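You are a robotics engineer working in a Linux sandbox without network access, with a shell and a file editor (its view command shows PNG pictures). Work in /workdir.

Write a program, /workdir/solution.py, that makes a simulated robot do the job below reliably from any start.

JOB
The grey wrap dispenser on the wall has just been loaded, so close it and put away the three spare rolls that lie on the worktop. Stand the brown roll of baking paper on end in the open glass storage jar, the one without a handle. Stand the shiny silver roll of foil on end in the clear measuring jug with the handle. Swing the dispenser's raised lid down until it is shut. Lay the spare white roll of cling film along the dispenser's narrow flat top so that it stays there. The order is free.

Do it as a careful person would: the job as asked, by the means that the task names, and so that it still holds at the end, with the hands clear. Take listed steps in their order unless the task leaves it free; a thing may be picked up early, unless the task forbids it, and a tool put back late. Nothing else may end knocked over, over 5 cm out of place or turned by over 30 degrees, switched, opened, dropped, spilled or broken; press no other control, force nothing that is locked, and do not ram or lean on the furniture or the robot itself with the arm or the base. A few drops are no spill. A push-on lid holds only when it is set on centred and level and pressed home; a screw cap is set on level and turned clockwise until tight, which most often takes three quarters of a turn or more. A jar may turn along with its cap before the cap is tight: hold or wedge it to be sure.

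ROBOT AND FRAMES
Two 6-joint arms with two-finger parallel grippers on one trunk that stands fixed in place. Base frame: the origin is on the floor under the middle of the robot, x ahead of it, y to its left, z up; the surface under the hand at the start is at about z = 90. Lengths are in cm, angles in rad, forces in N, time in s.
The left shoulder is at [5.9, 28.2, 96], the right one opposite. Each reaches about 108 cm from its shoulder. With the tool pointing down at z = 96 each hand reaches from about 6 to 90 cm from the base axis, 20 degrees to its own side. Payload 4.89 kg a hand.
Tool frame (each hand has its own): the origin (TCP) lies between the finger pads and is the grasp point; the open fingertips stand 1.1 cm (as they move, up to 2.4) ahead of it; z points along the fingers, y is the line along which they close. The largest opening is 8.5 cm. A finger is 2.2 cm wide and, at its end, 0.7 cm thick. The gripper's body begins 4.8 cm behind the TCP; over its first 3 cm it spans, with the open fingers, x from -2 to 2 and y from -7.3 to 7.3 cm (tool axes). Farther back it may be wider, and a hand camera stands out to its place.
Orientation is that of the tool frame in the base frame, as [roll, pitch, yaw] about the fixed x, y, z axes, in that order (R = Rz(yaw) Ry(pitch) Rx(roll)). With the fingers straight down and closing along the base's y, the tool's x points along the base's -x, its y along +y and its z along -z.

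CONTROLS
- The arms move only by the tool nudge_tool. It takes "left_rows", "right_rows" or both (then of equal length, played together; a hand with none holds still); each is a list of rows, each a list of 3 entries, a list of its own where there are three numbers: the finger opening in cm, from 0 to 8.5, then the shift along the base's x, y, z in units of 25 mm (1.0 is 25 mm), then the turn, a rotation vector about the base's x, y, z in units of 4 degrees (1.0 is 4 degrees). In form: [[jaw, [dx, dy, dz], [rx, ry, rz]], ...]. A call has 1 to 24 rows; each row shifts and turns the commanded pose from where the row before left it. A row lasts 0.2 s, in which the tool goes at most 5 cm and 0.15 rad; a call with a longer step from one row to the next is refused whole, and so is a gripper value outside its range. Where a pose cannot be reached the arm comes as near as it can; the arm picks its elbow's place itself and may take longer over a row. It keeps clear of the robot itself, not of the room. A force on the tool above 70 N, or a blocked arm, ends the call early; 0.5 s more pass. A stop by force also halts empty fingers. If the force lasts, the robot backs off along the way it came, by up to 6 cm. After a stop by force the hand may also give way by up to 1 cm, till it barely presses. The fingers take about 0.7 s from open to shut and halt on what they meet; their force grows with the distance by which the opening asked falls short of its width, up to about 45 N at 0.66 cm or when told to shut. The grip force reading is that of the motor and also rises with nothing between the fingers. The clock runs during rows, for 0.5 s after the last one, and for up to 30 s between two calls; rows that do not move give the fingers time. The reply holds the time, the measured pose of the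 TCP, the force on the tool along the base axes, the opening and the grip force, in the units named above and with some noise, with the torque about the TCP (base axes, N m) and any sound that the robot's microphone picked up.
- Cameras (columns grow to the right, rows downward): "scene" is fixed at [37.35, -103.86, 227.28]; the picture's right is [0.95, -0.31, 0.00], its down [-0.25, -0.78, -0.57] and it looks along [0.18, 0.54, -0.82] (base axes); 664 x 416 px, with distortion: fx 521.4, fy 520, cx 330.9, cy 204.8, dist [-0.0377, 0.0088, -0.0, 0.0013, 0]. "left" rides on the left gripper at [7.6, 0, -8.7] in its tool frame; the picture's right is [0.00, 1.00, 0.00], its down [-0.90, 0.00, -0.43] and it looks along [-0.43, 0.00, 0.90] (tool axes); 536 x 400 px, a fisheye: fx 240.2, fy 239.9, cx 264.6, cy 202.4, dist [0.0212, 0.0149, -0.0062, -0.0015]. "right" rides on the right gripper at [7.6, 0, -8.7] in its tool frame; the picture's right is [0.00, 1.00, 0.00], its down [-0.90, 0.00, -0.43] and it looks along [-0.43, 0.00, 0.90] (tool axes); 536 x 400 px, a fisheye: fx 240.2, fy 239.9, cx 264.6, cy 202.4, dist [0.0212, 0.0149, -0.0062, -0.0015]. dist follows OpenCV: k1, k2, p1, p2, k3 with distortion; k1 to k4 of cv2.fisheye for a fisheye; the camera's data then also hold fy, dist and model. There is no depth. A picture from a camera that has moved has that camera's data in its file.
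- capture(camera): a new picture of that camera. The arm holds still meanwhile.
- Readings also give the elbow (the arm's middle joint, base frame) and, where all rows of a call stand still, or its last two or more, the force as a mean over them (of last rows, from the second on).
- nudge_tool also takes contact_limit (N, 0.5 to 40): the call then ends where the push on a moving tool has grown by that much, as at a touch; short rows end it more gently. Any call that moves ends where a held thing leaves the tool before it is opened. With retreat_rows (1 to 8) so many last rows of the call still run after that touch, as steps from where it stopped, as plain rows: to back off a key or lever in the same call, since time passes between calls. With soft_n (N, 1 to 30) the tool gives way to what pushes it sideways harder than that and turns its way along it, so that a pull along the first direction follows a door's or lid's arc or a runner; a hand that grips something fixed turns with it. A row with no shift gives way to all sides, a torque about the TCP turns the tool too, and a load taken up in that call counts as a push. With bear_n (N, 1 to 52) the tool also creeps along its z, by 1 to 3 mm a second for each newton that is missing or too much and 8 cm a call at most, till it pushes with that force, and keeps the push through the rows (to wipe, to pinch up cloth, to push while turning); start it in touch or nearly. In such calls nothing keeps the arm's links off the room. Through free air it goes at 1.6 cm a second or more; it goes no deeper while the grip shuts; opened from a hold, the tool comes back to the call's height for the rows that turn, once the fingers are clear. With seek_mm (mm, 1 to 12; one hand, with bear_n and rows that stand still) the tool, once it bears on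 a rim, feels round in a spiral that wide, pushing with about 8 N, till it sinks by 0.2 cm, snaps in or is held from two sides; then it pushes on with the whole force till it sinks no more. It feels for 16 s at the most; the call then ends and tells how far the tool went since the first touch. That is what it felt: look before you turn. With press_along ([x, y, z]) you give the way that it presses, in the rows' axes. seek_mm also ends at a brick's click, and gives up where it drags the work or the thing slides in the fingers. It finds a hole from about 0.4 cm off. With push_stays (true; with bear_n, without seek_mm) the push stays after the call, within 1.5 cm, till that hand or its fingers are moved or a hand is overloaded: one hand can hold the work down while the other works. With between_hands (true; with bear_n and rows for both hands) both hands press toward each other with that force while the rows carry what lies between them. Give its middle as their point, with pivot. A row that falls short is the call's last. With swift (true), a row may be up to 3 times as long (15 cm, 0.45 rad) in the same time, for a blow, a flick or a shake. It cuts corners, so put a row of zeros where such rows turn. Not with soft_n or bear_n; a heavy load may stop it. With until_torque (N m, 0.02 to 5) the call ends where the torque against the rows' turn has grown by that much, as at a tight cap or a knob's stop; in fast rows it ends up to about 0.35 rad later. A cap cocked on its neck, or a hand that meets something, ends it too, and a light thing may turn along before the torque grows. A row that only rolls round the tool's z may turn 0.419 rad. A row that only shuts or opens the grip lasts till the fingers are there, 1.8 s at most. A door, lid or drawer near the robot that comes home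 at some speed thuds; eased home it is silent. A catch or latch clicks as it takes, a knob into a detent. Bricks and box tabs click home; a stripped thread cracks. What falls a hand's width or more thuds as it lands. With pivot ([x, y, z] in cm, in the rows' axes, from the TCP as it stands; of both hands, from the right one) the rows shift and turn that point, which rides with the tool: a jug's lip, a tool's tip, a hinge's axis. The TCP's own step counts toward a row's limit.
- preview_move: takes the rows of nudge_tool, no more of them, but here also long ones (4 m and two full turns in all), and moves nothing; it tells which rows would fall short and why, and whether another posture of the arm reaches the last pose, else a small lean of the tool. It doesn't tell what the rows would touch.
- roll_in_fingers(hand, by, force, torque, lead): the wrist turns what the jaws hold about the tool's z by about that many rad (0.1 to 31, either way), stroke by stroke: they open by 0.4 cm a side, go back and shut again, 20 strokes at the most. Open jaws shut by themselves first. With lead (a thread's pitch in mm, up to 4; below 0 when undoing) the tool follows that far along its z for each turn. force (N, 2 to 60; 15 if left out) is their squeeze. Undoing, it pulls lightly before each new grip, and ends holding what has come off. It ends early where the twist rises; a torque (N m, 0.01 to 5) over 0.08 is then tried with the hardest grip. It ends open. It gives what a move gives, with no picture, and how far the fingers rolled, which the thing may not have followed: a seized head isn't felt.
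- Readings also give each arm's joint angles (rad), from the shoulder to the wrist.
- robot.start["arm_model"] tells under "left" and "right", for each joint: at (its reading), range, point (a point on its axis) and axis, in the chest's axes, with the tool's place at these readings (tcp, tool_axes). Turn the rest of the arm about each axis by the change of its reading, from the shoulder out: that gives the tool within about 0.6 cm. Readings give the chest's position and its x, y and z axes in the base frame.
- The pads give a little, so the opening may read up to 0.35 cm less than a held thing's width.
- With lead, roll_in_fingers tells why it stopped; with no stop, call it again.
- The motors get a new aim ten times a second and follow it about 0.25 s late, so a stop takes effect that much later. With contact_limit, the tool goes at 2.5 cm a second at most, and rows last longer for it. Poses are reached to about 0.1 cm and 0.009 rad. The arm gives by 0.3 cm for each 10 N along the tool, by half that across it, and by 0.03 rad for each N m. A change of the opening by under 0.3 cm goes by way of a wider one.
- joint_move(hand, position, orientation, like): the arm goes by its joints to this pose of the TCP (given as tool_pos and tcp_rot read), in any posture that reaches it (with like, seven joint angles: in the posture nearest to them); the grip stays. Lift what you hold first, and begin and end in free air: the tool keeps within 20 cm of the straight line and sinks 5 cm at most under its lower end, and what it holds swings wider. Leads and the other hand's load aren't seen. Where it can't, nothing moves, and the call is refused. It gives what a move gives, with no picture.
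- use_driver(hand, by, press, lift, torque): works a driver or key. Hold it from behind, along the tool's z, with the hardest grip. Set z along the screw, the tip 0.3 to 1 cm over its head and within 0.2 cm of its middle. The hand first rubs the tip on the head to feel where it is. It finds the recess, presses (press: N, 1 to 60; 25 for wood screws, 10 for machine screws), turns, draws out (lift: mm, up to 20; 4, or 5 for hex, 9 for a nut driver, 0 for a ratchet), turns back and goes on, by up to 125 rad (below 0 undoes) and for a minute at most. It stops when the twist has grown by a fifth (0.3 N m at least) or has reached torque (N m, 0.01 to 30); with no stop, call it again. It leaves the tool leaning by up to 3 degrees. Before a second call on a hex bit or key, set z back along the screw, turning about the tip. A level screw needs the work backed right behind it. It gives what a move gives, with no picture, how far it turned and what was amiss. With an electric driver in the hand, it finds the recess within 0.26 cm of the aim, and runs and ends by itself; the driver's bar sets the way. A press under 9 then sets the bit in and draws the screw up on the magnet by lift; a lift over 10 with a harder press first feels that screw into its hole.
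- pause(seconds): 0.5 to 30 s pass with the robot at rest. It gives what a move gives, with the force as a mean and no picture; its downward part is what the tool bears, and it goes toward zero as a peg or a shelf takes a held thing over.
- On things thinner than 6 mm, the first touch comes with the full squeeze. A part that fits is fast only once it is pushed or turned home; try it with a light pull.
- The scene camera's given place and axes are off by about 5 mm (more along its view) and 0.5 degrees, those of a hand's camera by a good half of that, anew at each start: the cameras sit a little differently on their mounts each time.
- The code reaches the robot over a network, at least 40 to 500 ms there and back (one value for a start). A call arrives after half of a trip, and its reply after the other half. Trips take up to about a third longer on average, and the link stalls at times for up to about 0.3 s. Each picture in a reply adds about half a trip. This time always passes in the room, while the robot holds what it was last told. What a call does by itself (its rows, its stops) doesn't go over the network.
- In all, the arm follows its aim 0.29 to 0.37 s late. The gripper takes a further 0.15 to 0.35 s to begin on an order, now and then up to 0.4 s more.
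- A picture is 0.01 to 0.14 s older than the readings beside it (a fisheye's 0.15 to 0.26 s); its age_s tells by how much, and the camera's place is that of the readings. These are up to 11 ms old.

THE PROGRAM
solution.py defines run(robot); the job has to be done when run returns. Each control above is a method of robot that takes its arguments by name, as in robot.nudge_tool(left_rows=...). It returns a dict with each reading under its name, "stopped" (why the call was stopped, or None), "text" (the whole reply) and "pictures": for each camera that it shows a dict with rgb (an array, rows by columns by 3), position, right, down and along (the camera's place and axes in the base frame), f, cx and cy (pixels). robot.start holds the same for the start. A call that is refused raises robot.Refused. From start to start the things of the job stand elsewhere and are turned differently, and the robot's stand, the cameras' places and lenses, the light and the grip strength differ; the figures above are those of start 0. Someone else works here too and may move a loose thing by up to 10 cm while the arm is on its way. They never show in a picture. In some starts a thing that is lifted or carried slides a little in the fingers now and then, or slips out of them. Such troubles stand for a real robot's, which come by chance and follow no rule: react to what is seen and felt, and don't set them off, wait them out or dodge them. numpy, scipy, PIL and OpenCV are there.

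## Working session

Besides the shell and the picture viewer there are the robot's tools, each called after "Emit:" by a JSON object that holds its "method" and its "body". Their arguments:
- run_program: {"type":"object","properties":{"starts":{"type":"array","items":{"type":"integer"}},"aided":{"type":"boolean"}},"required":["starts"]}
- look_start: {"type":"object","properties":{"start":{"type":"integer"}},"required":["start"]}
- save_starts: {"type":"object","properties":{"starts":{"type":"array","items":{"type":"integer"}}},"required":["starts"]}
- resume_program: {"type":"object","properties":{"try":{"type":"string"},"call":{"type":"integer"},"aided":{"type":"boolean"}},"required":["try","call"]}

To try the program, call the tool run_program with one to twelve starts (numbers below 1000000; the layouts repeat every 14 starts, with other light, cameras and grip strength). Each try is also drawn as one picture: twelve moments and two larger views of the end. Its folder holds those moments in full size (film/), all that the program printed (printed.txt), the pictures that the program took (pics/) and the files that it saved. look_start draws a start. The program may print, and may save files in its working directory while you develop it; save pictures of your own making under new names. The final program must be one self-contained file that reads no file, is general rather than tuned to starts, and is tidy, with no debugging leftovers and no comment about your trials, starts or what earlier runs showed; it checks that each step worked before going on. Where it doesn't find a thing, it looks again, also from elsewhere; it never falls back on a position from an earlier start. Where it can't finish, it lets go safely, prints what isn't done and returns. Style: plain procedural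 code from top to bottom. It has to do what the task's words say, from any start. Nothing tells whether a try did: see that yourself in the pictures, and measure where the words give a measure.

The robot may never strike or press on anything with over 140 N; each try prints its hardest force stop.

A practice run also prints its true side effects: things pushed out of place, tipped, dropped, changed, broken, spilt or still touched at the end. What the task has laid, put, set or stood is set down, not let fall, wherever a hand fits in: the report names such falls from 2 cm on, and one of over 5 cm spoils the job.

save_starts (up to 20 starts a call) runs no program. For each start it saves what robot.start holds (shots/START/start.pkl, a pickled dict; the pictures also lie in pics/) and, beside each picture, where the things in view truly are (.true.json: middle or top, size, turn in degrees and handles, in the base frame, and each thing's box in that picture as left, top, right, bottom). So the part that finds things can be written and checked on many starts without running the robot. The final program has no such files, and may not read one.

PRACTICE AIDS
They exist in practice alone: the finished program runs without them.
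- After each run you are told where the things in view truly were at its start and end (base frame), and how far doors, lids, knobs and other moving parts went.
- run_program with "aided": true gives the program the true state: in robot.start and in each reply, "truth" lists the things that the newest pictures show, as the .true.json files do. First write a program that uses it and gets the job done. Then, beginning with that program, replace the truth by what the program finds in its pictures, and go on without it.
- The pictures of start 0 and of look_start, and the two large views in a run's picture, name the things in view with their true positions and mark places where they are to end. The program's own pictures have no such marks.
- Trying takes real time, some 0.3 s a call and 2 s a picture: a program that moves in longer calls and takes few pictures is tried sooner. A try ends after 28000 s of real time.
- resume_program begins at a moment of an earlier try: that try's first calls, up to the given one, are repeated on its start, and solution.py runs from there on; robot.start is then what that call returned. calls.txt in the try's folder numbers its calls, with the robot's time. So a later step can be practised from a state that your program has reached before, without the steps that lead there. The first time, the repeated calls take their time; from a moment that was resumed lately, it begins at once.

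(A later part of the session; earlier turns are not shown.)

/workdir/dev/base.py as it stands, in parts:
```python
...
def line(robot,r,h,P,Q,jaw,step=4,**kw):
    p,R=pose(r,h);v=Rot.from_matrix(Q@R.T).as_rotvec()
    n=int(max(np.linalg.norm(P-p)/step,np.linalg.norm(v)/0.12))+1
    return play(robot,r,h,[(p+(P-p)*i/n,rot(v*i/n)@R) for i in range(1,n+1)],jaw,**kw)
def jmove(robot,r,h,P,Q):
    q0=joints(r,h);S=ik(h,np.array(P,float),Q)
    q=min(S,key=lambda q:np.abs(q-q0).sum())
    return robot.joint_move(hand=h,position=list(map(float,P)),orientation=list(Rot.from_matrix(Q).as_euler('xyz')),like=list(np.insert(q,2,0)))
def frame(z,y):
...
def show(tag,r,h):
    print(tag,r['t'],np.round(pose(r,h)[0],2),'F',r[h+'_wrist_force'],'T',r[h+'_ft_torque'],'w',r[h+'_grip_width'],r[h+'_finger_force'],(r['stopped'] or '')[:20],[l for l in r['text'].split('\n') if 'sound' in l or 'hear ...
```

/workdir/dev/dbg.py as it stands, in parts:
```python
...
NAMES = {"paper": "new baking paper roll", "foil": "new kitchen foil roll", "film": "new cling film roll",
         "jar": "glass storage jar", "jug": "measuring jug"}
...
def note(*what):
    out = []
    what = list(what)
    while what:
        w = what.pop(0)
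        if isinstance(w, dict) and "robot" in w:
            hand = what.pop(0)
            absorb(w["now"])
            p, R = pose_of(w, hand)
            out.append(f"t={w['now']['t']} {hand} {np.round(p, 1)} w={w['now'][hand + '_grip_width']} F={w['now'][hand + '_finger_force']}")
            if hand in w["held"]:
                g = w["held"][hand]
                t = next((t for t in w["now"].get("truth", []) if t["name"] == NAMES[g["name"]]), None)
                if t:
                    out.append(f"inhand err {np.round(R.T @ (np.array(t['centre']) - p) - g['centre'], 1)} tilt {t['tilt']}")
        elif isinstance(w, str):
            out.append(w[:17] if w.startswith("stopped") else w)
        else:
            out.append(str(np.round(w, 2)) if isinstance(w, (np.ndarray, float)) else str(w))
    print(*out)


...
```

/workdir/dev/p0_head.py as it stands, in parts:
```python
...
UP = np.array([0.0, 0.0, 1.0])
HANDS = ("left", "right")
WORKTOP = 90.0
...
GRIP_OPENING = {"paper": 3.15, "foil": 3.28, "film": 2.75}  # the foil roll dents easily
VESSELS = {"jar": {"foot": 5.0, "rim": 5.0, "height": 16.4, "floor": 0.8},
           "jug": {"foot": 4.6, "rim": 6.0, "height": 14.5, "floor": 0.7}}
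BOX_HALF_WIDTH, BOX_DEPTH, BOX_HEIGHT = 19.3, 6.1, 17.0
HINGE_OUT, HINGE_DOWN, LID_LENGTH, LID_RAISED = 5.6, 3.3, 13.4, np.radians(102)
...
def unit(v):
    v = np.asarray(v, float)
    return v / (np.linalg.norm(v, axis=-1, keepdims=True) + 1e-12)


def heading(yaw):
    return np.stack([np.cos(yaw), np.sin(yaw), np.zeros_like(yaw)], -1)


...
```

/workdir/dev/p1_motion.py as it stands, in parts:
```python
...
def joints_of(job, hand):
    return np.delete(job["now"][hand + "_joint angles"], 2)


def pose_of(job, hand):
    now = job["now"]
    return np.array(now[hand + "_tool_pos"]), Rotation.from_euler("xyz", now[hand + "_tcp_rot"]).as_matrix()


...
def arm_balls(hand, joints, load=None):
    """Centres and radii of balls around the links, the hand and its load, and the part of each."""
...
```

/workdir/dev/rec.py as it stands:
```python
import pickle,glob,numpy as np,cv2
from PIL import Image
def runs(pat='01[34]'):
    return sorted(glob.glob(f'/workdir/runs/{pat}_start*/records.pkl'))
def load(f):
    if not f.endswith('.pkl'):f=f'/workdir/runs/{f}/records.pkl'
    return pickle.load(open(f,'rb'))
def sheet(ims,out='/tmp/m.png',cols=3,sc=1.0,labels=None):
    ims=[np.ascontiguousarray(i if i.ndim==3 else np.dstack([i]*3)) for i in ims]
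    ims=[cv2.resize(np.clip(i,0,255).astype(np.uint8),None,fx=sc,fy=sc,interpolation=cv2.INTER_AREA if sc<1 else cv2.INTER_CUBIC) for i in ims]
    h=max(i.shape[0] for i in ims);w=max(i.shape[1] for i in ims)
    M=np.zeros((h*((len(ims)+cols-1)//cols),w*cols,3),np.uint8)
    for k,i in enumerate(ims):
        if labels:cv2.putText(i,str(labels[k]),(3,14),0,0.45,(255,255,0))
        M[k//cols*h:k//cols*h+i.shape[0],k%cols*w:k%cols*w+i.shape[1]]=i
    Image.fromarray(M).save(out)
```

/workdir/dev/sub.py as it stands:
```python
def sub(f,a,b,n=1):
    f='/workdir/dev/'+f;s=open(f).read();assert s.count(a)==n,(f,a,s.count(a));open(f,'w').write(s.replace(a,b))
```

View /tmp/m.png

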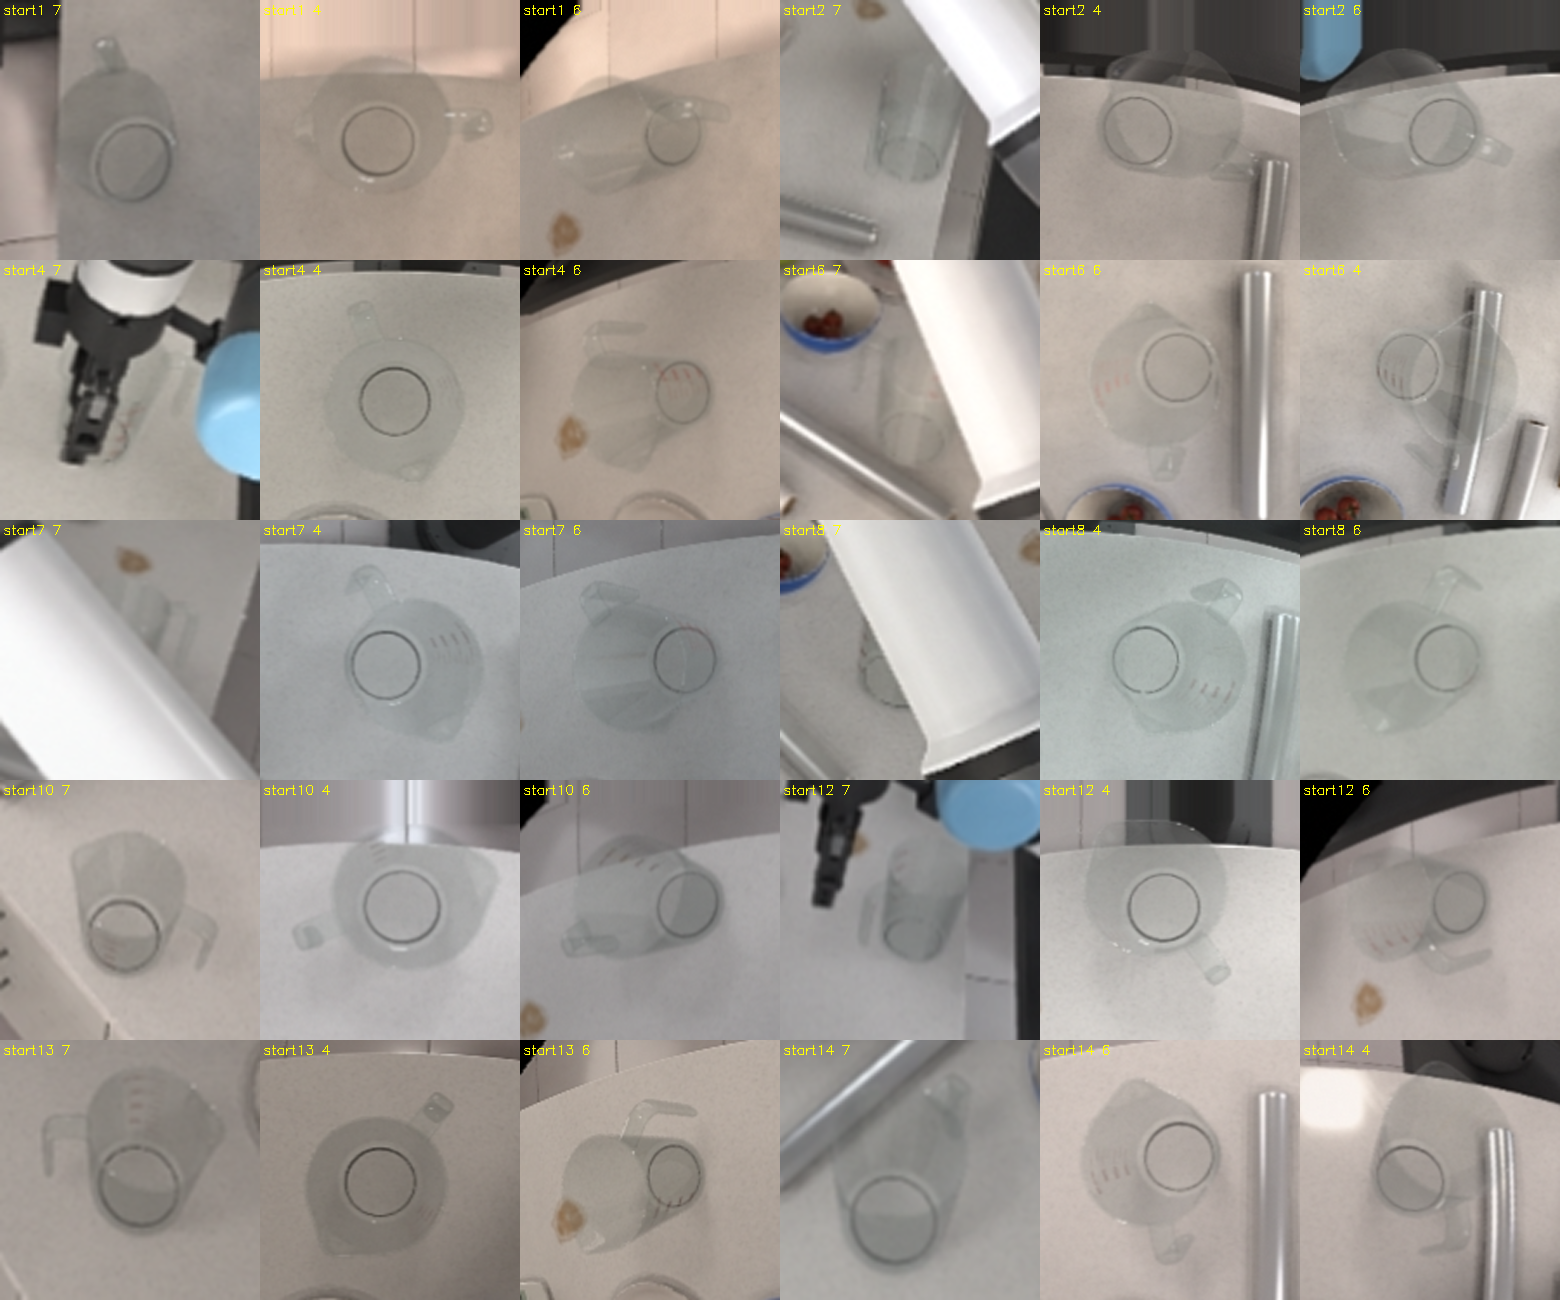

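```bash
cd /workdir/dev; cat > v1_core.py <<'E'


# ---------------------------------------------------------------- pictures

def project(view, points):
    """The pixels at which these points show."""
    x, y, z = np.moveaxis((points - view["position"]).astype(np.float32) @ view["axes"], -1, 0)
    k = view["dist"]
    if view["fisheye"]:
        radius = np.hypot(x, y) + 1e-6
        angle = np.minimum(np.arctan2(radius, z), 1.4)
        a2 = angle * angle
        scale = angle * (1 + a2 * (k[0] + a2 * (k[1] + a2 * (k[2] + a2 * k[3])))) / radius
        u, v = x * scale, y * scale
    else:
        z = np.maximum(z, np.hypot(x, y) / 1.6 + 1e-6)
        x, y = x / z, y / z
        r2 = x * x + y * y
        scale = 1 + r2 * (k[0] + r2 * (k[1] + r2 * k[4]))
        u = x * scale + 2 * k[2] * x * y + k[3] * (r2 + 2 * x * x)
        v = y * scale + k[2] * (r2 + 2 * y * y) + 2 * k[3] * x * y
    return np.stack([u, v], -1) * view["focus"] + view["centre"]


def finger_balls(opening):
    """Balls in the tool frame that cover the gripper as its own camera sees it."""
    half = opening / 2
    finger = [[x, half + 0.45, z, 0.7] for x in (-0.6, 0.6) for z in np.arange(1.9 - 0.016 * opening ** 2, -2.5, -0.7)]
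    links = np.linspace([0.3, half + 1.4, -2.6, 1.7], [0.3, 3.4, -7.5, 2.2], 6)
    knuckle = np.linspace([0.3, half + 0.5, -3.0, 1.5], [0.3, 1.4, -7.0, 1.7], 5)
    side = np.vstack([finger, links, knuckle])
    return np.vstack([side, side * [1, -1, 1, 1], [[0.5, 0, -7.6, 2.6]]])


def make_view(job, camera, picture):
    """A picture with its camera's geometry and a mask of where the robot does not block the sight."""
    view = {"camera": camera, "position": np.array(picture["position"]), "fisheye": picture["model"] == "fisheye",
            "axes": np.array([picture["right"], picture["down"], picture["along"]], np.float32).T,
            "focus": np.float32([picture["f"], picture["fy"]]), "centre": np.float32([picture["cx"], picture["cy"]]),
            "dist": np.float32(picture["dist"]), "colour": np.log(np.float32(picture["rgb"]) + 12), "edges": {}}
    rows, columns = np.indices(picture["rgb"].shape[:2])
    off_axis = np.hypot(columns - picture["cx"], rows - picture["cy"]) / picture["f"]
    clear = np.uint8(off_axis < (1.08 if view["fisheye"] else 9))
    for hand in HANDS:
        centres, radii, parts = arm_balls(hand, joints_of(job, hand))
        centres = centres[0]
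        if hand == camera:
            place, axes = pose_of(job, hand)
            fingers = finger_balls(job["now"][hand + "_grip_width"])
            centres = np.vstack([centres[parts == "arm"], place + fingers[:, :3] @ axes.T])
            radii = np.r_[radii[parts == "arm"], fingers[:, 3]]
        for centre, radius in zip(centres, radii):
            sight = centre - view["position"]
            if unit(sight) @ view["axes"][:, 2] > 0.2:
                outline = project(view, circle(centre, unit(sight), radius, 12))
                cv2.fillPoly(clear, [np.int32(np.round(outline))], 0)
    view["clear"] = cv2.erode(clear, np.ones((5, 5), np.uint8), borderValue=0).astype(np.float32)
    return view


def circle(centre, normal, radius, count):
    """A closed polygon round `normal`."""
    first = unit(np.cross(normal, [0.31, 0.83, 0.47]))
    angles = np.linspace(0, 2 * np.pi, count + 1)[:, None]
    return centre + radius * (np.cos(angles) * first + np.sin(angles) * np.cross(normal, first))


def sample(image, pixels):
    """The image at these pixels (an array of rows of them); zero outside it."""
    return np.concatenate([cv2.remap(image, pixels[i:i + 30000], None, cv2.INTER_LINEAR)
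                           for i in range(0, len(pixels), 30000)])


def edge_field(view, blur, faint):
    """For each pixel the direction of the brightness slope, once and doubled, fading out under `faint`."""
    if (blur, faint) not in view["edges"]:
        smooth = cv2.GaussianBlur(view["colour"].mean(2), (0, 0), blur)
        down, right = np.gradient(smooth * blur)
        size = right ** 2 + down ** 2 + faint ** 2
        doubled = np.dstack([right ** 2 - down ** 2, 2 * right * down]) * (view["clear"] / size)[..., None]
        single = np.dstack([right, down]) * (view["clear"] / np.sqrt(size))[..., None]
        view["edges"][blur, faint] = np.dstack([single, cv2.GaussianBlur(doubled, (0, 0), blur)])
    return view["edges"][blur, faint]


def match(view, strokes, blur, faint):
    """How well a sketch lies on the picture's edges: the evidence and the length in sight, in pixels.

    A stroke is (lines, step, edge): one polyline for each pose that is tried, the weight of a step
    from dark to bright toward sight x direction, and the weight of an edge of any kind."""
    field = edge_field(view, blur, faint)
    evidence, in_sight = 0.0, 0.0
    for lines, step, edge in strokes:
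        pixels = project(view, lines)
        middles = (pixels[:, 1:] + pixels[:, :-1]) / 2
        u, v = np.moveaxis(np.diff(pixels, axis=1), -1, 0)
        length = np.hypot(u, v) + 1e-6
        right, down, straight, slanted = np.moveaxis(sample(field, middles), -1, 0)
        aligned = (straight * (v * v - u * u) - 2 * slanted * u * v) / length
        evidence += (step * (down * u - right * v) + edge * aligned).sum(1)
        in_sight += ((np.abs(step) + edge) * length * sample(view["clear"], middles)).sum(1)
    return evidence, in_sight
E
cat > vt.py <<'E'
import sys,time,warnings;warnings.filterwarnings('ignore')
sys.path.insert(0,'/workdir/dev')
from rec import *
for _f in ['p0_head.py','dbg.py','p1_motion.py','v1_core.py']+[f for f in ['v2_find.py'] if glob.glob('/workdir/dev/'+f)]:
    exec(compile(open('/workdir/dev/'+_f).read(),_f,'exec'))
def V(r):
    v=make_view({'now':r['now']},r['camera'],r['pic']);v['rgb']=r['pic']['rgb'];return v
def tbox(T):
    t=T["dispenser top"];n=heading(np.radians(t["yaw"]+90.0))
    return {"origin":np.array(t["top"])+3.1*n,"axes":np.stack([n,np.cross(UP,n),UP],-1),"lid":LID_RAISED}
def tves(T,name):
    t=T[NAMES[name]];p=np.array(t['centre'][:2]+[90.]);y=np.radians(t['yaw']*1.)
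    return (p-1.42*heading(y) if name=='jug' else p),y
def alltruth(R):
    T={}
    for r in R[::-1]:
        for t in r['seen'] or []:T[t['name']]=t
    return T
def draw(v,strokes,im=None,sc=2,col=(255,0,0)):
    if im is None:im=cv2.resize(v['rgb'],None,fx=sc,fy=sc,interpolation=cv2.INTER_CUBIC)
    for lines,s,e in strokes:
        px=(project(v,lines[:1])[0]+0.5)*sc-0.5;s=np.broadcast_to(s,(len(lines),len(px)-1))[0];e=np.broadcast_to(e,(len(lines),len(px)-1))[0]
        for a,b,si,ei in zip(px,px[1:],s,e):
            if si or ei:cv2.line(im,tuple(np.int32((0.65*a+0.35*b)*8)),tuple(np.int32((0.35*a+0.65*b)*8)),col if si else (0,0,255),1,cv2.LINE_AA,3)
    return im
def crop(v,im,p,size,sc=2):
    return cv2.getRectSubPix(im,(size,size),tuple(map(float,project(v,np.array(p))*sc)))
E
cat > /tmp/t.py <<'E'
exec(open('/workdir/dev/vt.py').read())
R=load('013_start2');ims=[]
for i in (4,7,11,12,17,19,20,22,24):
    v=V(R[i]);im=v['rgb'].copy();im[v['clear']==0]=im[v['clear']==0]//2+np.uint8([100,0,0]);ims.append(im[:400,:536])
sheet(ims,labels=(4,7,11,12,17,19,20,22,24))
E
python3 /tmp/t.py
```

```text
(no output)
```

View /tmp/m.png

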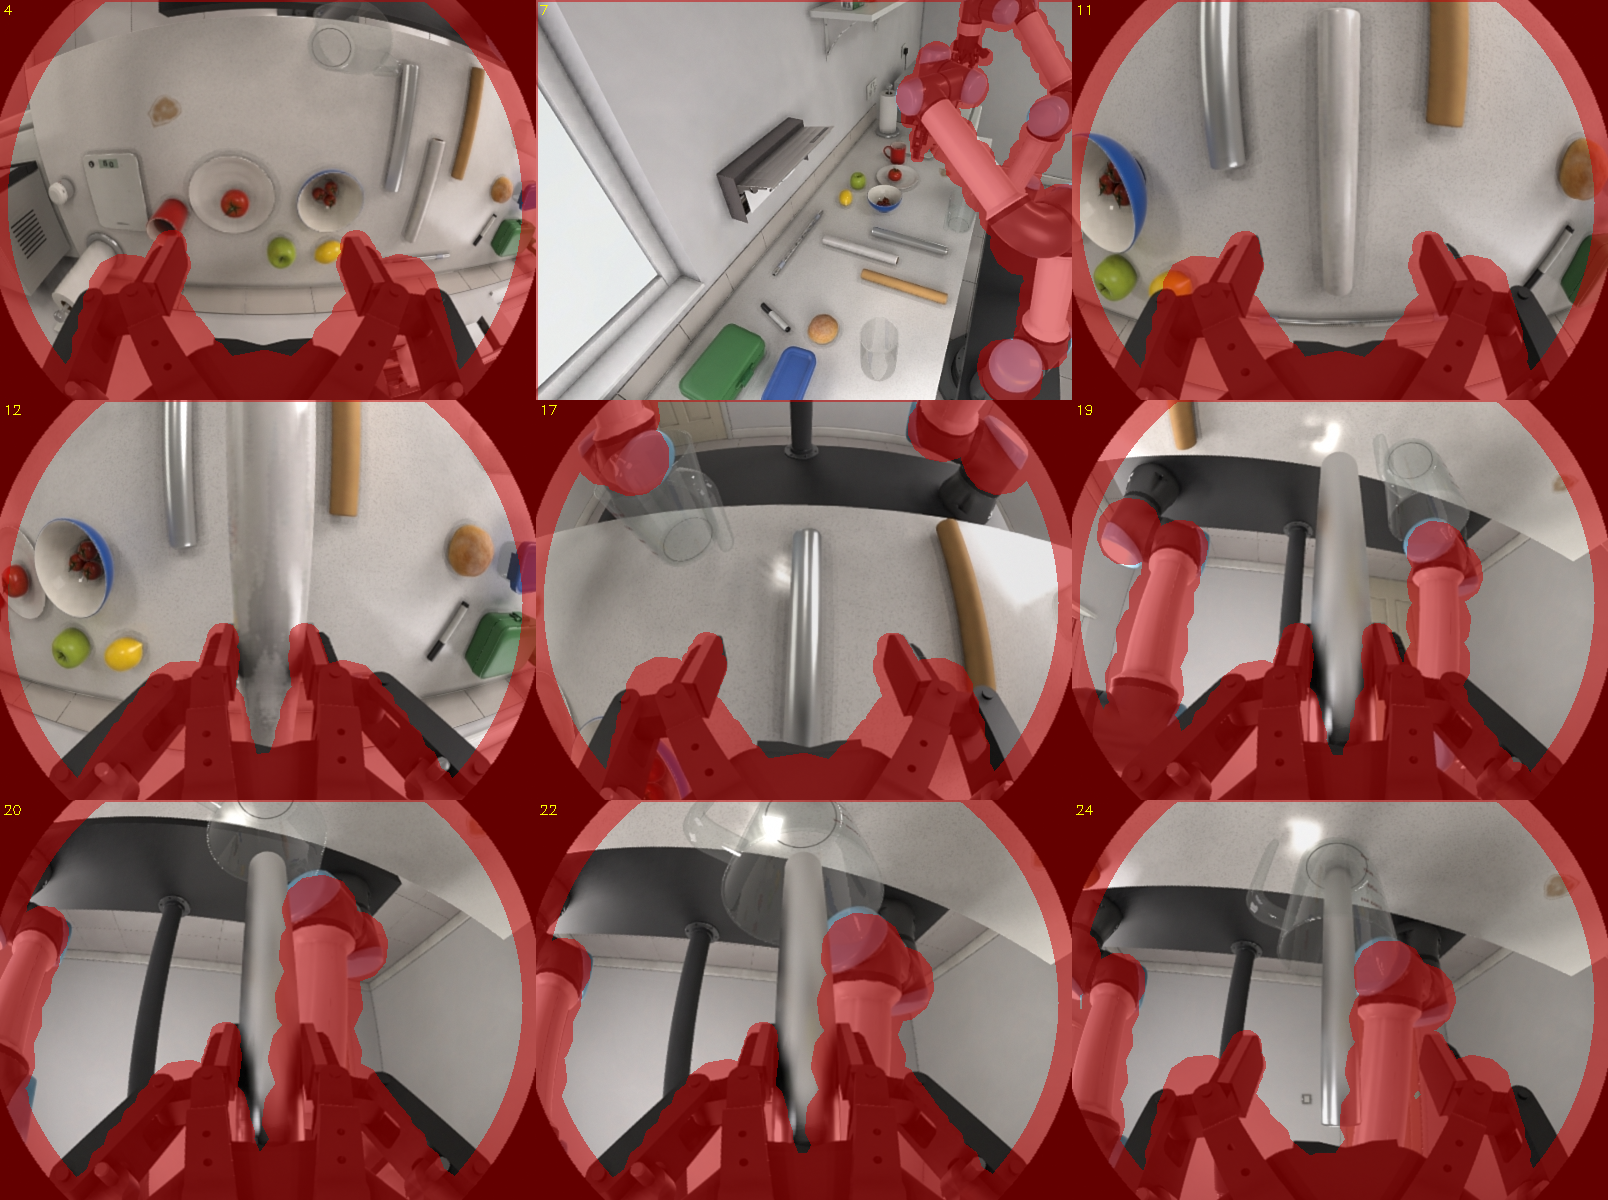

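```bash
cd /workdir/dev; python3 - <<'E'
s=open('v1_core.py').read()
a=s.index('    for hand in HANDS:\n        centres');b=s.index('    view["clear"]')
s=s[:a]+'''    if camera in HANDS:
        place, axes = pose_of(job, camera)
        fingers = finger_balls(job["now"][camera + "_grip_width"])
        balls = zip(place + fingers[:, :3] @ axes.T, fingers[:, 3])
    else:
        arms = [arm_balls(hand, joints_of(job, hand)) for hand in HANDS]
        balls = [ball for centres, radii, _ in arms for ball in zip(centres[0], radii)]
    for centre, radius in balls:
        sight = unit(centre - view["position"])
        if sight @ view["axes"][:, 2] > 0.2:
            cv2.fillPoly(clear, [np.int32(np.round(project(view, circle(centre, sight, radius, 12))))], 0)
'''+s[b:]
s=s.replace('''[0.3, half + 1.4, -2.6, 1.7], [0.3, 3.4, -7.5, 2.2], 6)''','''[0.3, half + 1.5, -2.9, 1.5], [0.3, 4.2, -7.5, 2.3], 6)''').replace('[[0.5, 0, -7.6, 2.6]]','[[0.5, 0, -7.2, 2.6]]')
open('v1_core.py','w').write(s)
E
cat > /tmp/t.py <<'E'
exec(open('/workdir/dev/vt.py').read())
# mean edge evidence over (radius,height) at the true place
out=[]
rs=np.arange(3,7.5,0.1);zs=np.arange(-0.5,18,0.25)
for name in ('jar','jug'):
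  E=np.zeros((2,len(zs),len(rs)));N=np.zeros((2,len(zs),len(rs)))
  for f in runs():
    R=load(f);p,y=tves(alltruth(R),name)
    for i in (3,4,5,6):
        v=V(R[i])
        if np.linalg.norm((p-v['position'])[:2])>45:continue
        ring=heading(np.linspace(0,2*np.pi,37))
        lines=p+zs[:,None,None,None]*UP+rs[None,:,None,None]*ring
        for k,(s,e) in enumerate(((1,0),(0,1))):
            ev,n=match(v,[(lines.reshape(-1,37,3),s,e)],0.9,0.003);E[k]+=ev.reshape(E[k].shape);N[k]+=n.reshape(E[k].shape)
  M=E/N
  for k in range(2):
    out.append(cv2.resize(np.clip(128+M[k][::-1]*250,0,255),None,fx=8,fy=8,interpolation=0))
    for lo,hi in((-1,3),(12,18)):
        m=np.where(((zs>lo)&(zs<hi))[:,None],M[k],np.nan)
        for fn in (np.nanargmax,np.nanargmin):
            a,b=np.unravel_index(fn(m),m.shape);print(name,k,zs[a],rs[b].round(2),M[k,a,b].round(2))
sheet(out,cols=4)
E
python3 /tmp/t.py
```

```text
jar 0 1.75 5.5 0.55
jar 0 2.25 4.1 -0.3
jar 0 14.5 5.5 0.31
jar 0 12.25 3.8 -0.18
jar 1 -0.25 4.9 0.51
jar 1 1.25 7.3 0.01
jar 1 16.0 4.9 0.46
jar 1 15.5 3.0 -0.01
jug 0 0.0 4.4 0.64
jug 0 0.25 3.5 -0.6
jug 0 13.0 6.2 0.43
jug 0 12.25 3.0 -0.11
jug 1 0.0 4.3 0.77
jug 1 -0.5 6.8 0.03
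jug 1 14.5 5.9 0.45
jug 1 14.75 7.4 0.03
```

View /tmp/m.png

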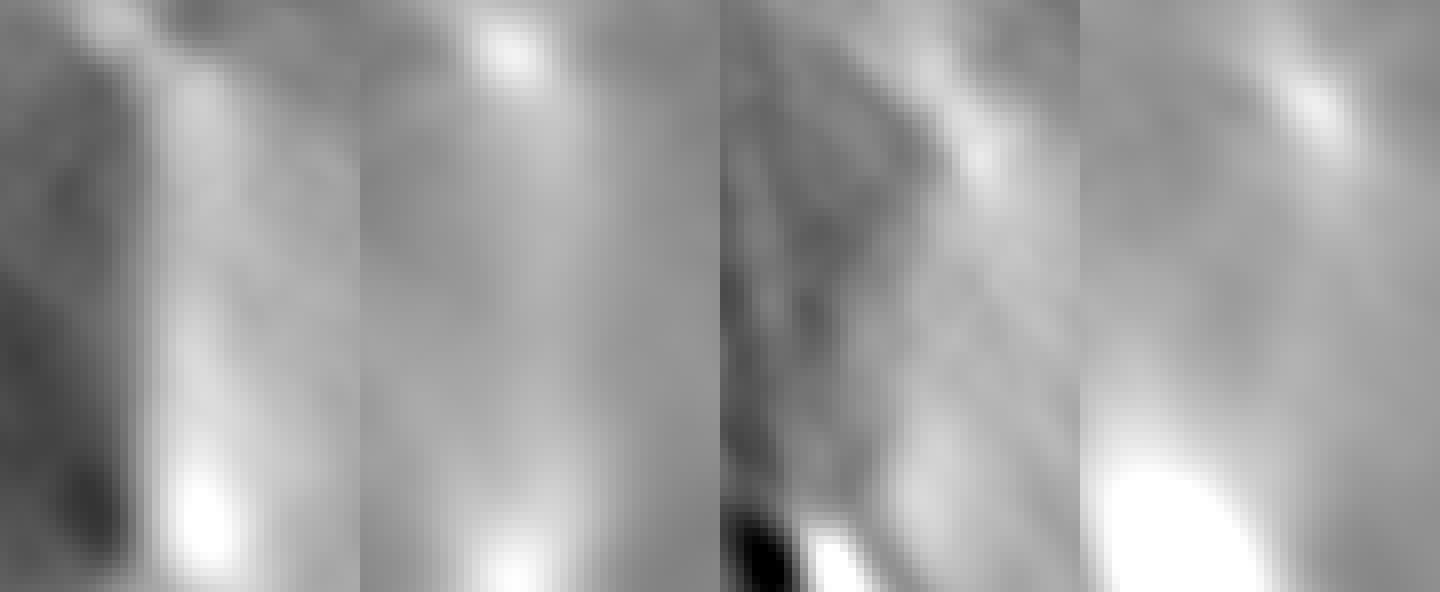

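```bash
cd /workdir/dev; cat >> v1_core.py <<'E'


def score(views, sketch, poses, blur, faint):
    """The mean agreement, from -1 to 1, of the sketch at each pose with the pictures."""
    scores = []
    for batch in np.array_split(poses, len(poses) // 4000 + 1):
        evidence, in_sight = np.sum([match(view, sketch(view, batch), blur, faint) for view in views], 0)
        scores.append(evidence / (in_sight + 120 * len(views) ** 0.5))
    return np.concatenate(scores)


def refine(views, sketch, pose, spread, faint, blurs=(2.0, 1.4, 1.0, 1.0, 1.0)):
    """The best pose within about `spread` of this one, and its score."""
    random = np.random.default_rng(2)
    for round_number, blur in enumerate(blurs):
        steps = random.uniform(-1, 1, (40 * len(pose), len(pose))) * spread * 0.55 ** round_number
        poses = np.vstack([pose, pose + steps])
        scores = score(views, sketch, poses, blur, faint)
        pose = poses[np.argmax(scores)]
    return pose, scores.max()


def peaks(poses, scores, apart, count):
    """The best poses that differ from each other by more than `apart` in some entry."""
    found = []
    while len(found) < count and len(poses):
        found.append(poses[np.argmax(scores)])
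        others = (np.abs(poses - found[-1]) > apart).any(1)
        poses, scores = poses[others], scores[others]
    return found


def grid(*ranges):
    return np.stack(np.meshgrid(*ranges, indexing="ij"), -1).reshape(-1, len(ranges))


def on_worktop(xy, height=0.0):
    return np.concatenate([xy[..., :2], np.full_like(xy[..., :1], WORKTOP + height)], -1)
E
cat > v2_find.py <<'E'


# ---------------------------------------------------------------- finding the vessels

def vessel_sketch(name):
    """Foot, rim and sides of a glass vessel, which is a little darker than the worktop; poses are x, y."""
    foot, rim, height = (VESSELS[name][key] for key in ("foot", "rim", "height"))
    angles = np.linspace(-np.pi, np.pi, 25)
    up = np.linspace(0, 1, 7)[:, None]

    def sketch(view, poses):
        feet = on_worktop(poses)[:, None]
        eye = view["position"] - feet
        facing = np.arctan2(eye[..., 1], eye[..., 0])
        radius_at_eye = foot + (rim - foot) * eye[..., 2] / height
        side = np.arccos(np.clip(radius_at_eye / np.linalg.norm(eye[..., :2], axis=-1), -1, 1))
        near = np.abs(angles[1:] + angles[:-1]) / 2 < side
        ring = heading(facing + angles)
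        strokes = [(feet + foot * ring, 0.6 * near, 0.5), (feet + height * UP + rim * ring, 0.4 * ~near, 0.7)]
        for way in (1, -1):
            line = feet + up * height * UP + (foot + up * (rim - foot)) * heading(facing + way * side)
            strokes.append((line, way * 0.5 * (side > 0), 0.6 * (side > 0)))
        if name == "jug":
            width = 1.4 * np.linalg.norm(eye, axis=-1, keepdims=True) / view["focus"][0] + 0.1
            strokes += [(feet + (JUG_RING + way * width) * ring, way * 1.0, 0.0) for way in (1, -1)]
        return strokes
    return sketch


def vessel_candidates(views, name, places, count):
    """The best fits of the vessel at these places, best first, as (score, foot)."""
    sketch = vessel_sketch(name)
    starts = peaks(places, score(views, sketch, places, 1.6, FAINT_GLASS), 3.0, count)
    fits = [refine(views, sketch, start, 1.2, FAINT_GLASS) for start in starts]
    return sorted(((quality, on_worktop(xy)) for xy, quality in fits), key=lambda fit: -fit[0])
E
python3 - <<'E'
from sub import sub
sub('p0_head.py','''VESSELS = {"jar": {"foot": 5.0, "rim": 5.0, "height": 16.4, "floor": 0.8},
           "jug": {"foot": 4.6, "rim": 6.0, "height": 14.5, "floor": 0.7}}
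''','''VESSELS = {"jar": {"foot": 5.0, "rim": 4.95, "height": 16.2, "floor": 0.6},
           "jug": {"foot": 4.8, "rim": 5.95, "height": 14.5, "floor": 0.5}}
JUG_RING = 3.95
FAINT_GLASS, FAINT_ROLL, FAINT_BOX = 0.003, 0.008, 0.03
''')
E
cat > /tmp/t.py <<'E'
exec(open('/workdir/dev/vt.py').read())
for f in runs():
    R=load(f);T=alltruth(R);box=tbox(T);views=[V(R[i]) for i in (3,4,5,6)]
    g=grid(np.arange(-70,-8,1.0),np.arange(-85,85,1.0));places=(box['origin']+np.c_[g,0*g[:,0]]@box['axes'].T)[:,:2]
    t=time.time();s=f.split('/')[-2]
    for name in ('jar','jug'):
        c=vessel_candidates(views,name,places,6);p=tves(T,name)[0];o=tves(T,'jar' if name=='jug' else 'jug')[0]
        s+=f'\n   {name} '+' | '.join(f"{q:.2f} "+(f'TRUE {(x-p)[:2].round(1)}' if np.linalg.norm(x-p)<2 else 'other' if np.linalg.norm(x-o)<4 else 'near' if np.linalg.norm(x-p)<8 else str(((x-box['origin'])@box['axes'])[:2].round())) for q,x in c[:4])
    print(s,round(time.time()-t,1))
E
python3 /tmp/t.py
```

```text
013_start1
   jar 0.48 TRUE [-0.1  0.3] | 0.34 other | 0.26 [-21.  47.] | 0.26 [-28. -68.]
   jug 0.57 TRUE [0.3 0.2] | 0.31 other | 0.29 [-27. -68.] | 0.21 [-31. -55.] 2.7
013_start2
   jar 0.63 TRUE [-0.4  0.4] | 0.33 other | 0.28 [-36.  31.] | 0.27 [-27. -68.]
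   jug 0.57 TRUE [-0.1 -0. ] | 0.30 other | 0.28 [-27. -68.] | 0.24 [-36.  32.] 2.4
013_start4
   jar 0.45 TRUE [-0.2 -0.4] | 0.34 other | 0.29 [-36.  31.] | 0.26 [-16. -29.]
   jug 0.61 TRUE [-0.  -0.2] | 0.27 [-27. -69.] | 0.27 [-36.  31.] | 0.25 other 2.4
013_start6
   jar 0.59 TRUE [-0.2  0. ] | 0.27 other | 0.27 [-36.  31.] | 0.25 [-28. -69.]
   jug 0.44 TRUE [-0.2 -0.1] | 0.31 other | 0.25 [-35.  32.] | 0.24 [-27. -69.] 2.3
013_start7
   jar 0.45 TRUE [0.3 0.1] | 0.40 other | 0.28 [-35.  32.] | 0.28 [-26. -69.]
   jug 0.62 TRUE [0.3 0.2] | 0.30 other | 0.27 [-26. -68.] | 0.25 [-36.  32.] 2.3
013_start8
   jar 0.50 TRUE [-0.1  0.2] | 0.41 other | 0.28 [-27. -67.] | 0.27 [-36.  32.]
   jug 0.63 TRUE [0.2 0.3] | 0.31 [-27. -68.] | 0.26 [-36.  32.] | 0.24 [-16. -41.] 2.5
014_start10
   jar 0.52 TRUE [-0.5  0. ] | 0.42 other | 0.30 [-36.  31.] | 0.26 [-31. -54.]
   jug 0.65 TRUE [-0.3 -0.1] | 0.27 [-27. -68.] | 0.26 [-35.  31.] | 0.25 [-16. -42.] 2.6
014_start12
   jar 0.54 TRUE [0.1 0.1] | 0.35 other | 0.27 [-36.  31.] | 0.25 [-28. -68.]
   jug 0.61 TRUE [0.1 0. ] | 0.28 other | 0.26 [-35.  32.] | 0.25 [-27. -68.] 2.4
014_start13
   jar 0.55 TRUE [ 0.1 -0.2] | 0.38 other | 0.29 [-35.  31.] | 0.26 [-26. -68.]
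   jug 0.70 TRUE [ 0.4 -0.5] | 0.25 [-34.  32.] | 0.25 other | 0.24 [-26. -69.] 2.9
014_start14
   jar 0.54 TRUE [-0.   0.1] | 0.38 other | 0.38 [-36. -32.] | 0.28 [-26. -69.]
   jug 0.68 TRUE [ 0.2 -0.2] | 0.31 other | 0.28 [-35. -33.] | 0.26 [-26. -69.] 2.5
014_start8
   jar 0.49 TRUE [-0.1  0.3] | 0.40 other | 0.29 [-28. -67.] | 0.27 [-36.  32.]
   jug 0.63 TRUE [0.1 0.4] | 0.30 [-27. -68.] | 0.27 [-36.  32.] | 0.26 [-16. -41.] 2.5
014_start9
   jar 0.54 TRUE [-0.4 -0.3] | 0.35 other | 0.28 [-36.  31.] | 0.24 [-15. -29.]
   jug 0.55 TRUE [-0.6 -0.8] | 0.30 other | 0.21 [-28. -69.] | 0.21 [-36.  31.] 2.2
```

```bash
cd /workdir/dev; cat >> v1_core.py <<'E'


def tube_sides(view, lines, radius, step, edge):
    """The strokes of the two sides of a round bar along these straight lines; `step` if it is dark."""
    across = unit(np.cross(lines - view["position"], lines[:, -1:] - lines[:, :1]))
    return [(lines + way * radius * across, way * step, edge) for way in (1, -1)]
E
cat > /tmp/t.py <<'E'
exec(open('/workdir/dev/vt.py').read())
D=[]
for f in runs():
    R=load(f);T=alltruth(R);views=[V(R[i]) for i in (3,4,5,6)];p,y=tves(T,'jug')
    xy,q=refine(views,vessel_sketch('jug'),p[:2],1.0,FAINT_GLASS);D.append((views,on_worktop(xy),y))
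def mk(foot,r=9.4,top=12.8,low=4,w=0.9,ws=1,we=0.6,sp=1,tip=7.2,parts=(1,1)):
    def sk(view,poses):
        out=heading(poses)
        arm=foot+top*UP+np.linspace(6.3,r,4)[:,None]*out
        bar=foot+r*out+np.linspace(top,low,7)[:,None]*UP
        lip=foot+14.5*UP+np.array([5.95,6.4,tip,6.4,5.95])[:,None]*heading(poses+np.pi+np.array([-0.55,-0.25,0,0.25,0.55]))
        return tube_sides(view,arm,w,ws*parts[0],we*parts[0])+tube_sides(view,bar,w,ws*parts[1],we*parts[1])+[(lip,0.5*sp,0.6*sp)]
    return sk
def ev(**k):
    m=[];e=[]
    for views,foot,y in D:
        a=y+np.radians(np.arange(-180,180,3.))[:,None];s=score(views,mk(foot,**k),a,1.0,FAINT_GLASS)
        d=np.abs(np.degrees(a[:,0]-y));m.append((s[d<10].max(),s[d>20].max()));e.append(d[np.argmax(s)])
    m=np.array(m);print(k,m.mean(0).round(2),(m[:,0]-m[:,1]).min().round(2),np.max(e).round())
ev()
for k,vs in dict(r=(8.8,9.1,9.7),top=(11.5,12.2,13.4),low=(3,5,6),w=(0.5,0.7,1.1),ws=(0,0.5,2),sp=(0,2)).items():
    for v in vs:ev(**{k:v})
E
python3 /tmp/t.py
```

```text
{} [0.26 0.14] -0.08 63.0
{'r': 8.8} [0.21 0.15] -0.12 36.0
{'r': 9.1} [0.24 0.15] -0.1 60.0
{'r': 9.7} [0.25 0.14] -0.04 57.0
{'top': 11.5} [0.25 0.15] -0.08 63.0
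{'top': 12.2} [0.25 0.14] -0.07 60.0
{'top': 13.4} [0.27 0.15] -0.06 57.0
{'low': 3} [0.26 0.14] -0.07 60.0
{'low': 5} [0.25 0.15] -0.09 57.0
{'low': 6} [0.24 0.14] -0.08 57.0
{'w': 0.5} [0.25 0.14] -0.02 57.0
{'w': 0.7} [0.25 0.14] -0.04 57.0
{'w': 1.1} [0.28 0.14] -0.0 60.0
{'ws': 0} [0.19 0.13] -0.09 51.0
{'ws': 0.5} [0.23 0.12] -0.05 54.0
{'ws': 2} [0.3  0.18] -0.12 60.0
{'sp': 0} [0.21 0.12] -0.08 60.0
{'sp': 2} [0.29 0.18] -0.09 150.0
```

```bash
cd /workdir/dev; sed -i '/^ev()/,$d' /tmp/t.py; cp /tmp/t.py /tmp/h.py; cat >> /tmp/t.py <<'E'
ims=[];L=[]
for k,(views,foot,y) in enumerate(D):
    a=y+np.radians(np.arange(-180,180,3.))[:,None];s=score(views,mk(foot),a,1.0,FAINT_GLASS);d=np.degrees(a[:,0]-y)
    print(k,d[np.argmax(s)].round(),s.max().round(2),s[np.abs(d)<10].max().round(2))
    if k in (0,3,4,6,8,11):
      for v in sorted(views,key=lambda v:np.linalg.norm(v['position']-foot))[:2]:
        g=v['colour'].mean(2);g=np.clip(128+(cv2.GaussianBlur(g,(0,0),0.6)-cv2.GaussianBlur(g,(0,0),12))*900,0,255).astype(np.uint8);v['rgb']=np.dstack([g]*3)
        im=draw(v,mk(foot)(v,np.array([[y]])),sc=3);ims.append(crop(v,im,foot+9*UP+2*heading(y),390,3));L.append(k)
sheet(ims,cols=4,labels=L)
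E
python3 /tmp/t.py
```

```text
0 -33.0 0.2 0.12
1 63.0 0.11 0.09
2 -3.0 0.26 0.26
3 0.0 0.31 0.31
4 0.0 0.3 0.3
5 3.0 0.25 0.25
6 0.0 0.27 0.27
7 -3.0 0.33 0.33
8 0.0 0.34 0.34
9 -3.0 0.36 0.36
10 6.0 0.26 0.26
11 3.0 0.16 0.16
```

View /tmp/m.png

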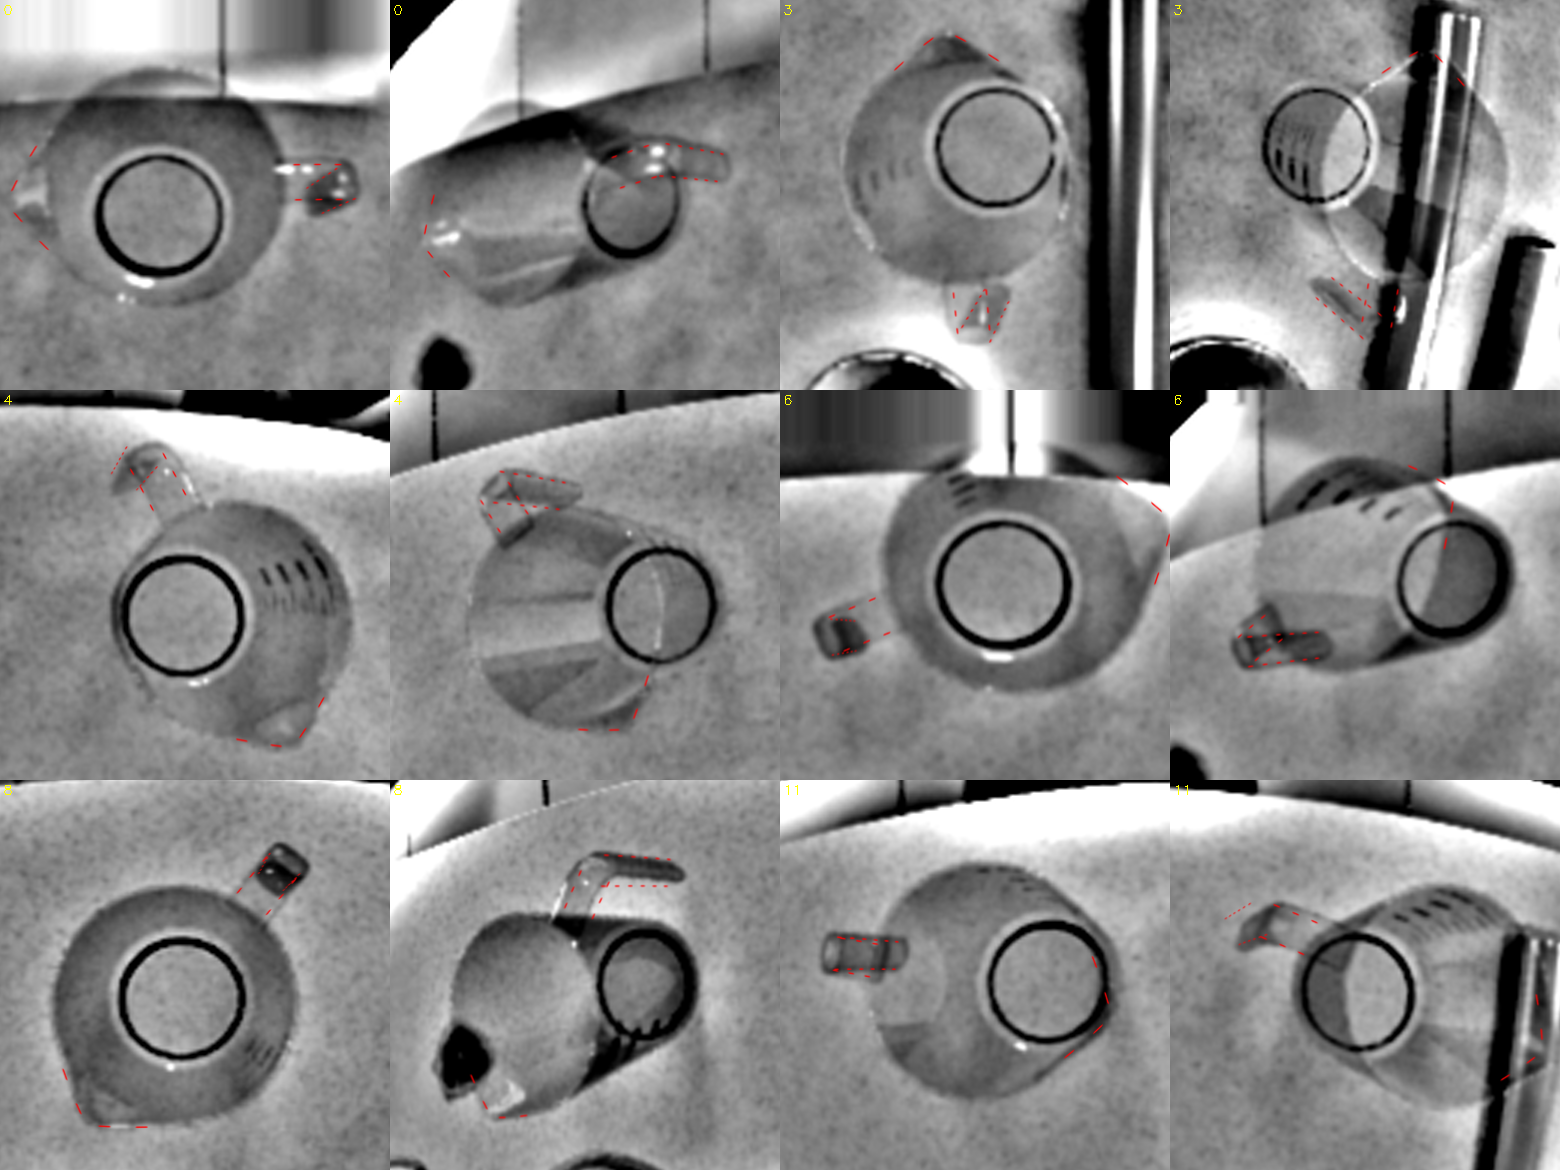

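```bash
cd /workdir/dev; cp /tmp/h.py /tmp/t.py; cat >> /tmp/t.py <<'E'
def mk(foot,r=9.6,top=13.2,low=3.5,w=1.0,th=0.4,ws=0.7,we=0.6,sp=1,tip=7.2,ang=0.5,end=1,bend=0.8):
    def sk(view,poses):
        out=heading(poses);side=heading(poses+np.pi/2)
        arm=foot+top*UP+np.linspace(6.2,r-bend,4)[:,None]*out
        bar=foot+r*out+np.linspace(top-bend,low,7)[:,None]*UP
        lip=foot+14.5*UP+np.array([5.95,6.35,tip,6.35,5.95])[:,None]*heading(poses+np.pi+ang*np.array([-1,-0.45,0,0.45,1]))
        S=[(lip,0.5*sp,0.6*sp)]
        for line in (arm,bar):
            across=unit(np.cross(line-view['position'],line[:,-1:]-line[:,:1]))
            c=np.abs((across*side).sum(-1,keepdims=True))
            S+=tube_sides(view,line,w*c+th*np.sqrt(1-c*c),ws,we)
        for z in (top-bend/2,low):S.append((foot+z*UP+r*out+np.array([-w,0,w])[:,None]*side,0,end*0.6))
        return S
    return sk
ev()
for k,vs in dict(r=(9.3,9.9),top=(12.5,13.8),low=(2.5,4.5),w=(0.85,1.15),th=(0.25,0.55),ws=(0.3,1.2),sp=(0.5,1.5),tip=(6.9,7.5),ang=(0.4,0.6),end=(0,2)).items():
    for v in vs:ev(**{k:v})
E
python3 /tmp/t.py
```

```text
{} [0.27 0.13] -0.0 30.0
{'r': 9.3} [0.25 0.13] -0.02 36.0
{'r': 9.9} [0.26 0.13] -0.01 30.0
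{'top': 12.5} [0.26 0.13] -0.02 33.0
{'top': 13.8} [0.28 0.13] 0.02 3.0
{'low': 2.5} [0.28 0.13] 0.01 3.0
{'low': 4.5} [0.27 0.13] -0.01 30.0
{'w': 0.85} [0.25 0.12] -0.03 57.0
{'w': 1.15} [0.29 0.13] 0.05 3.0
{'th': 0.25} [0.27 0.13] -0.02 30.0
{'th': 0.55} [0.27 0.13] 0.01 3.0
{'ws': 0.3} [0.24 0.12] -0.01 117.0
{'ws': 1.2} [0.31 0.15] -0.02 30.0
{'sp': 0.5} [0.26 0.11] 0.0 3.0
{'sp': 1.5} [0.29 0.15] -0.01 117.0
{'tip': 6.9} [0.27 0.13] -0.0 30.0
{'tip': 7.5} [0.27 0.13] -0.0 30.0
{'ang': 0.4} [0.26 0.12] -0.01 30.0
{'ang': 0.6} [0.29 0.13] 0.01 3.0
{'end': 0} [0.28 0.13] -0.0 30.0
{'end': 2} [0.27 0.13] -0.0 30.0
```

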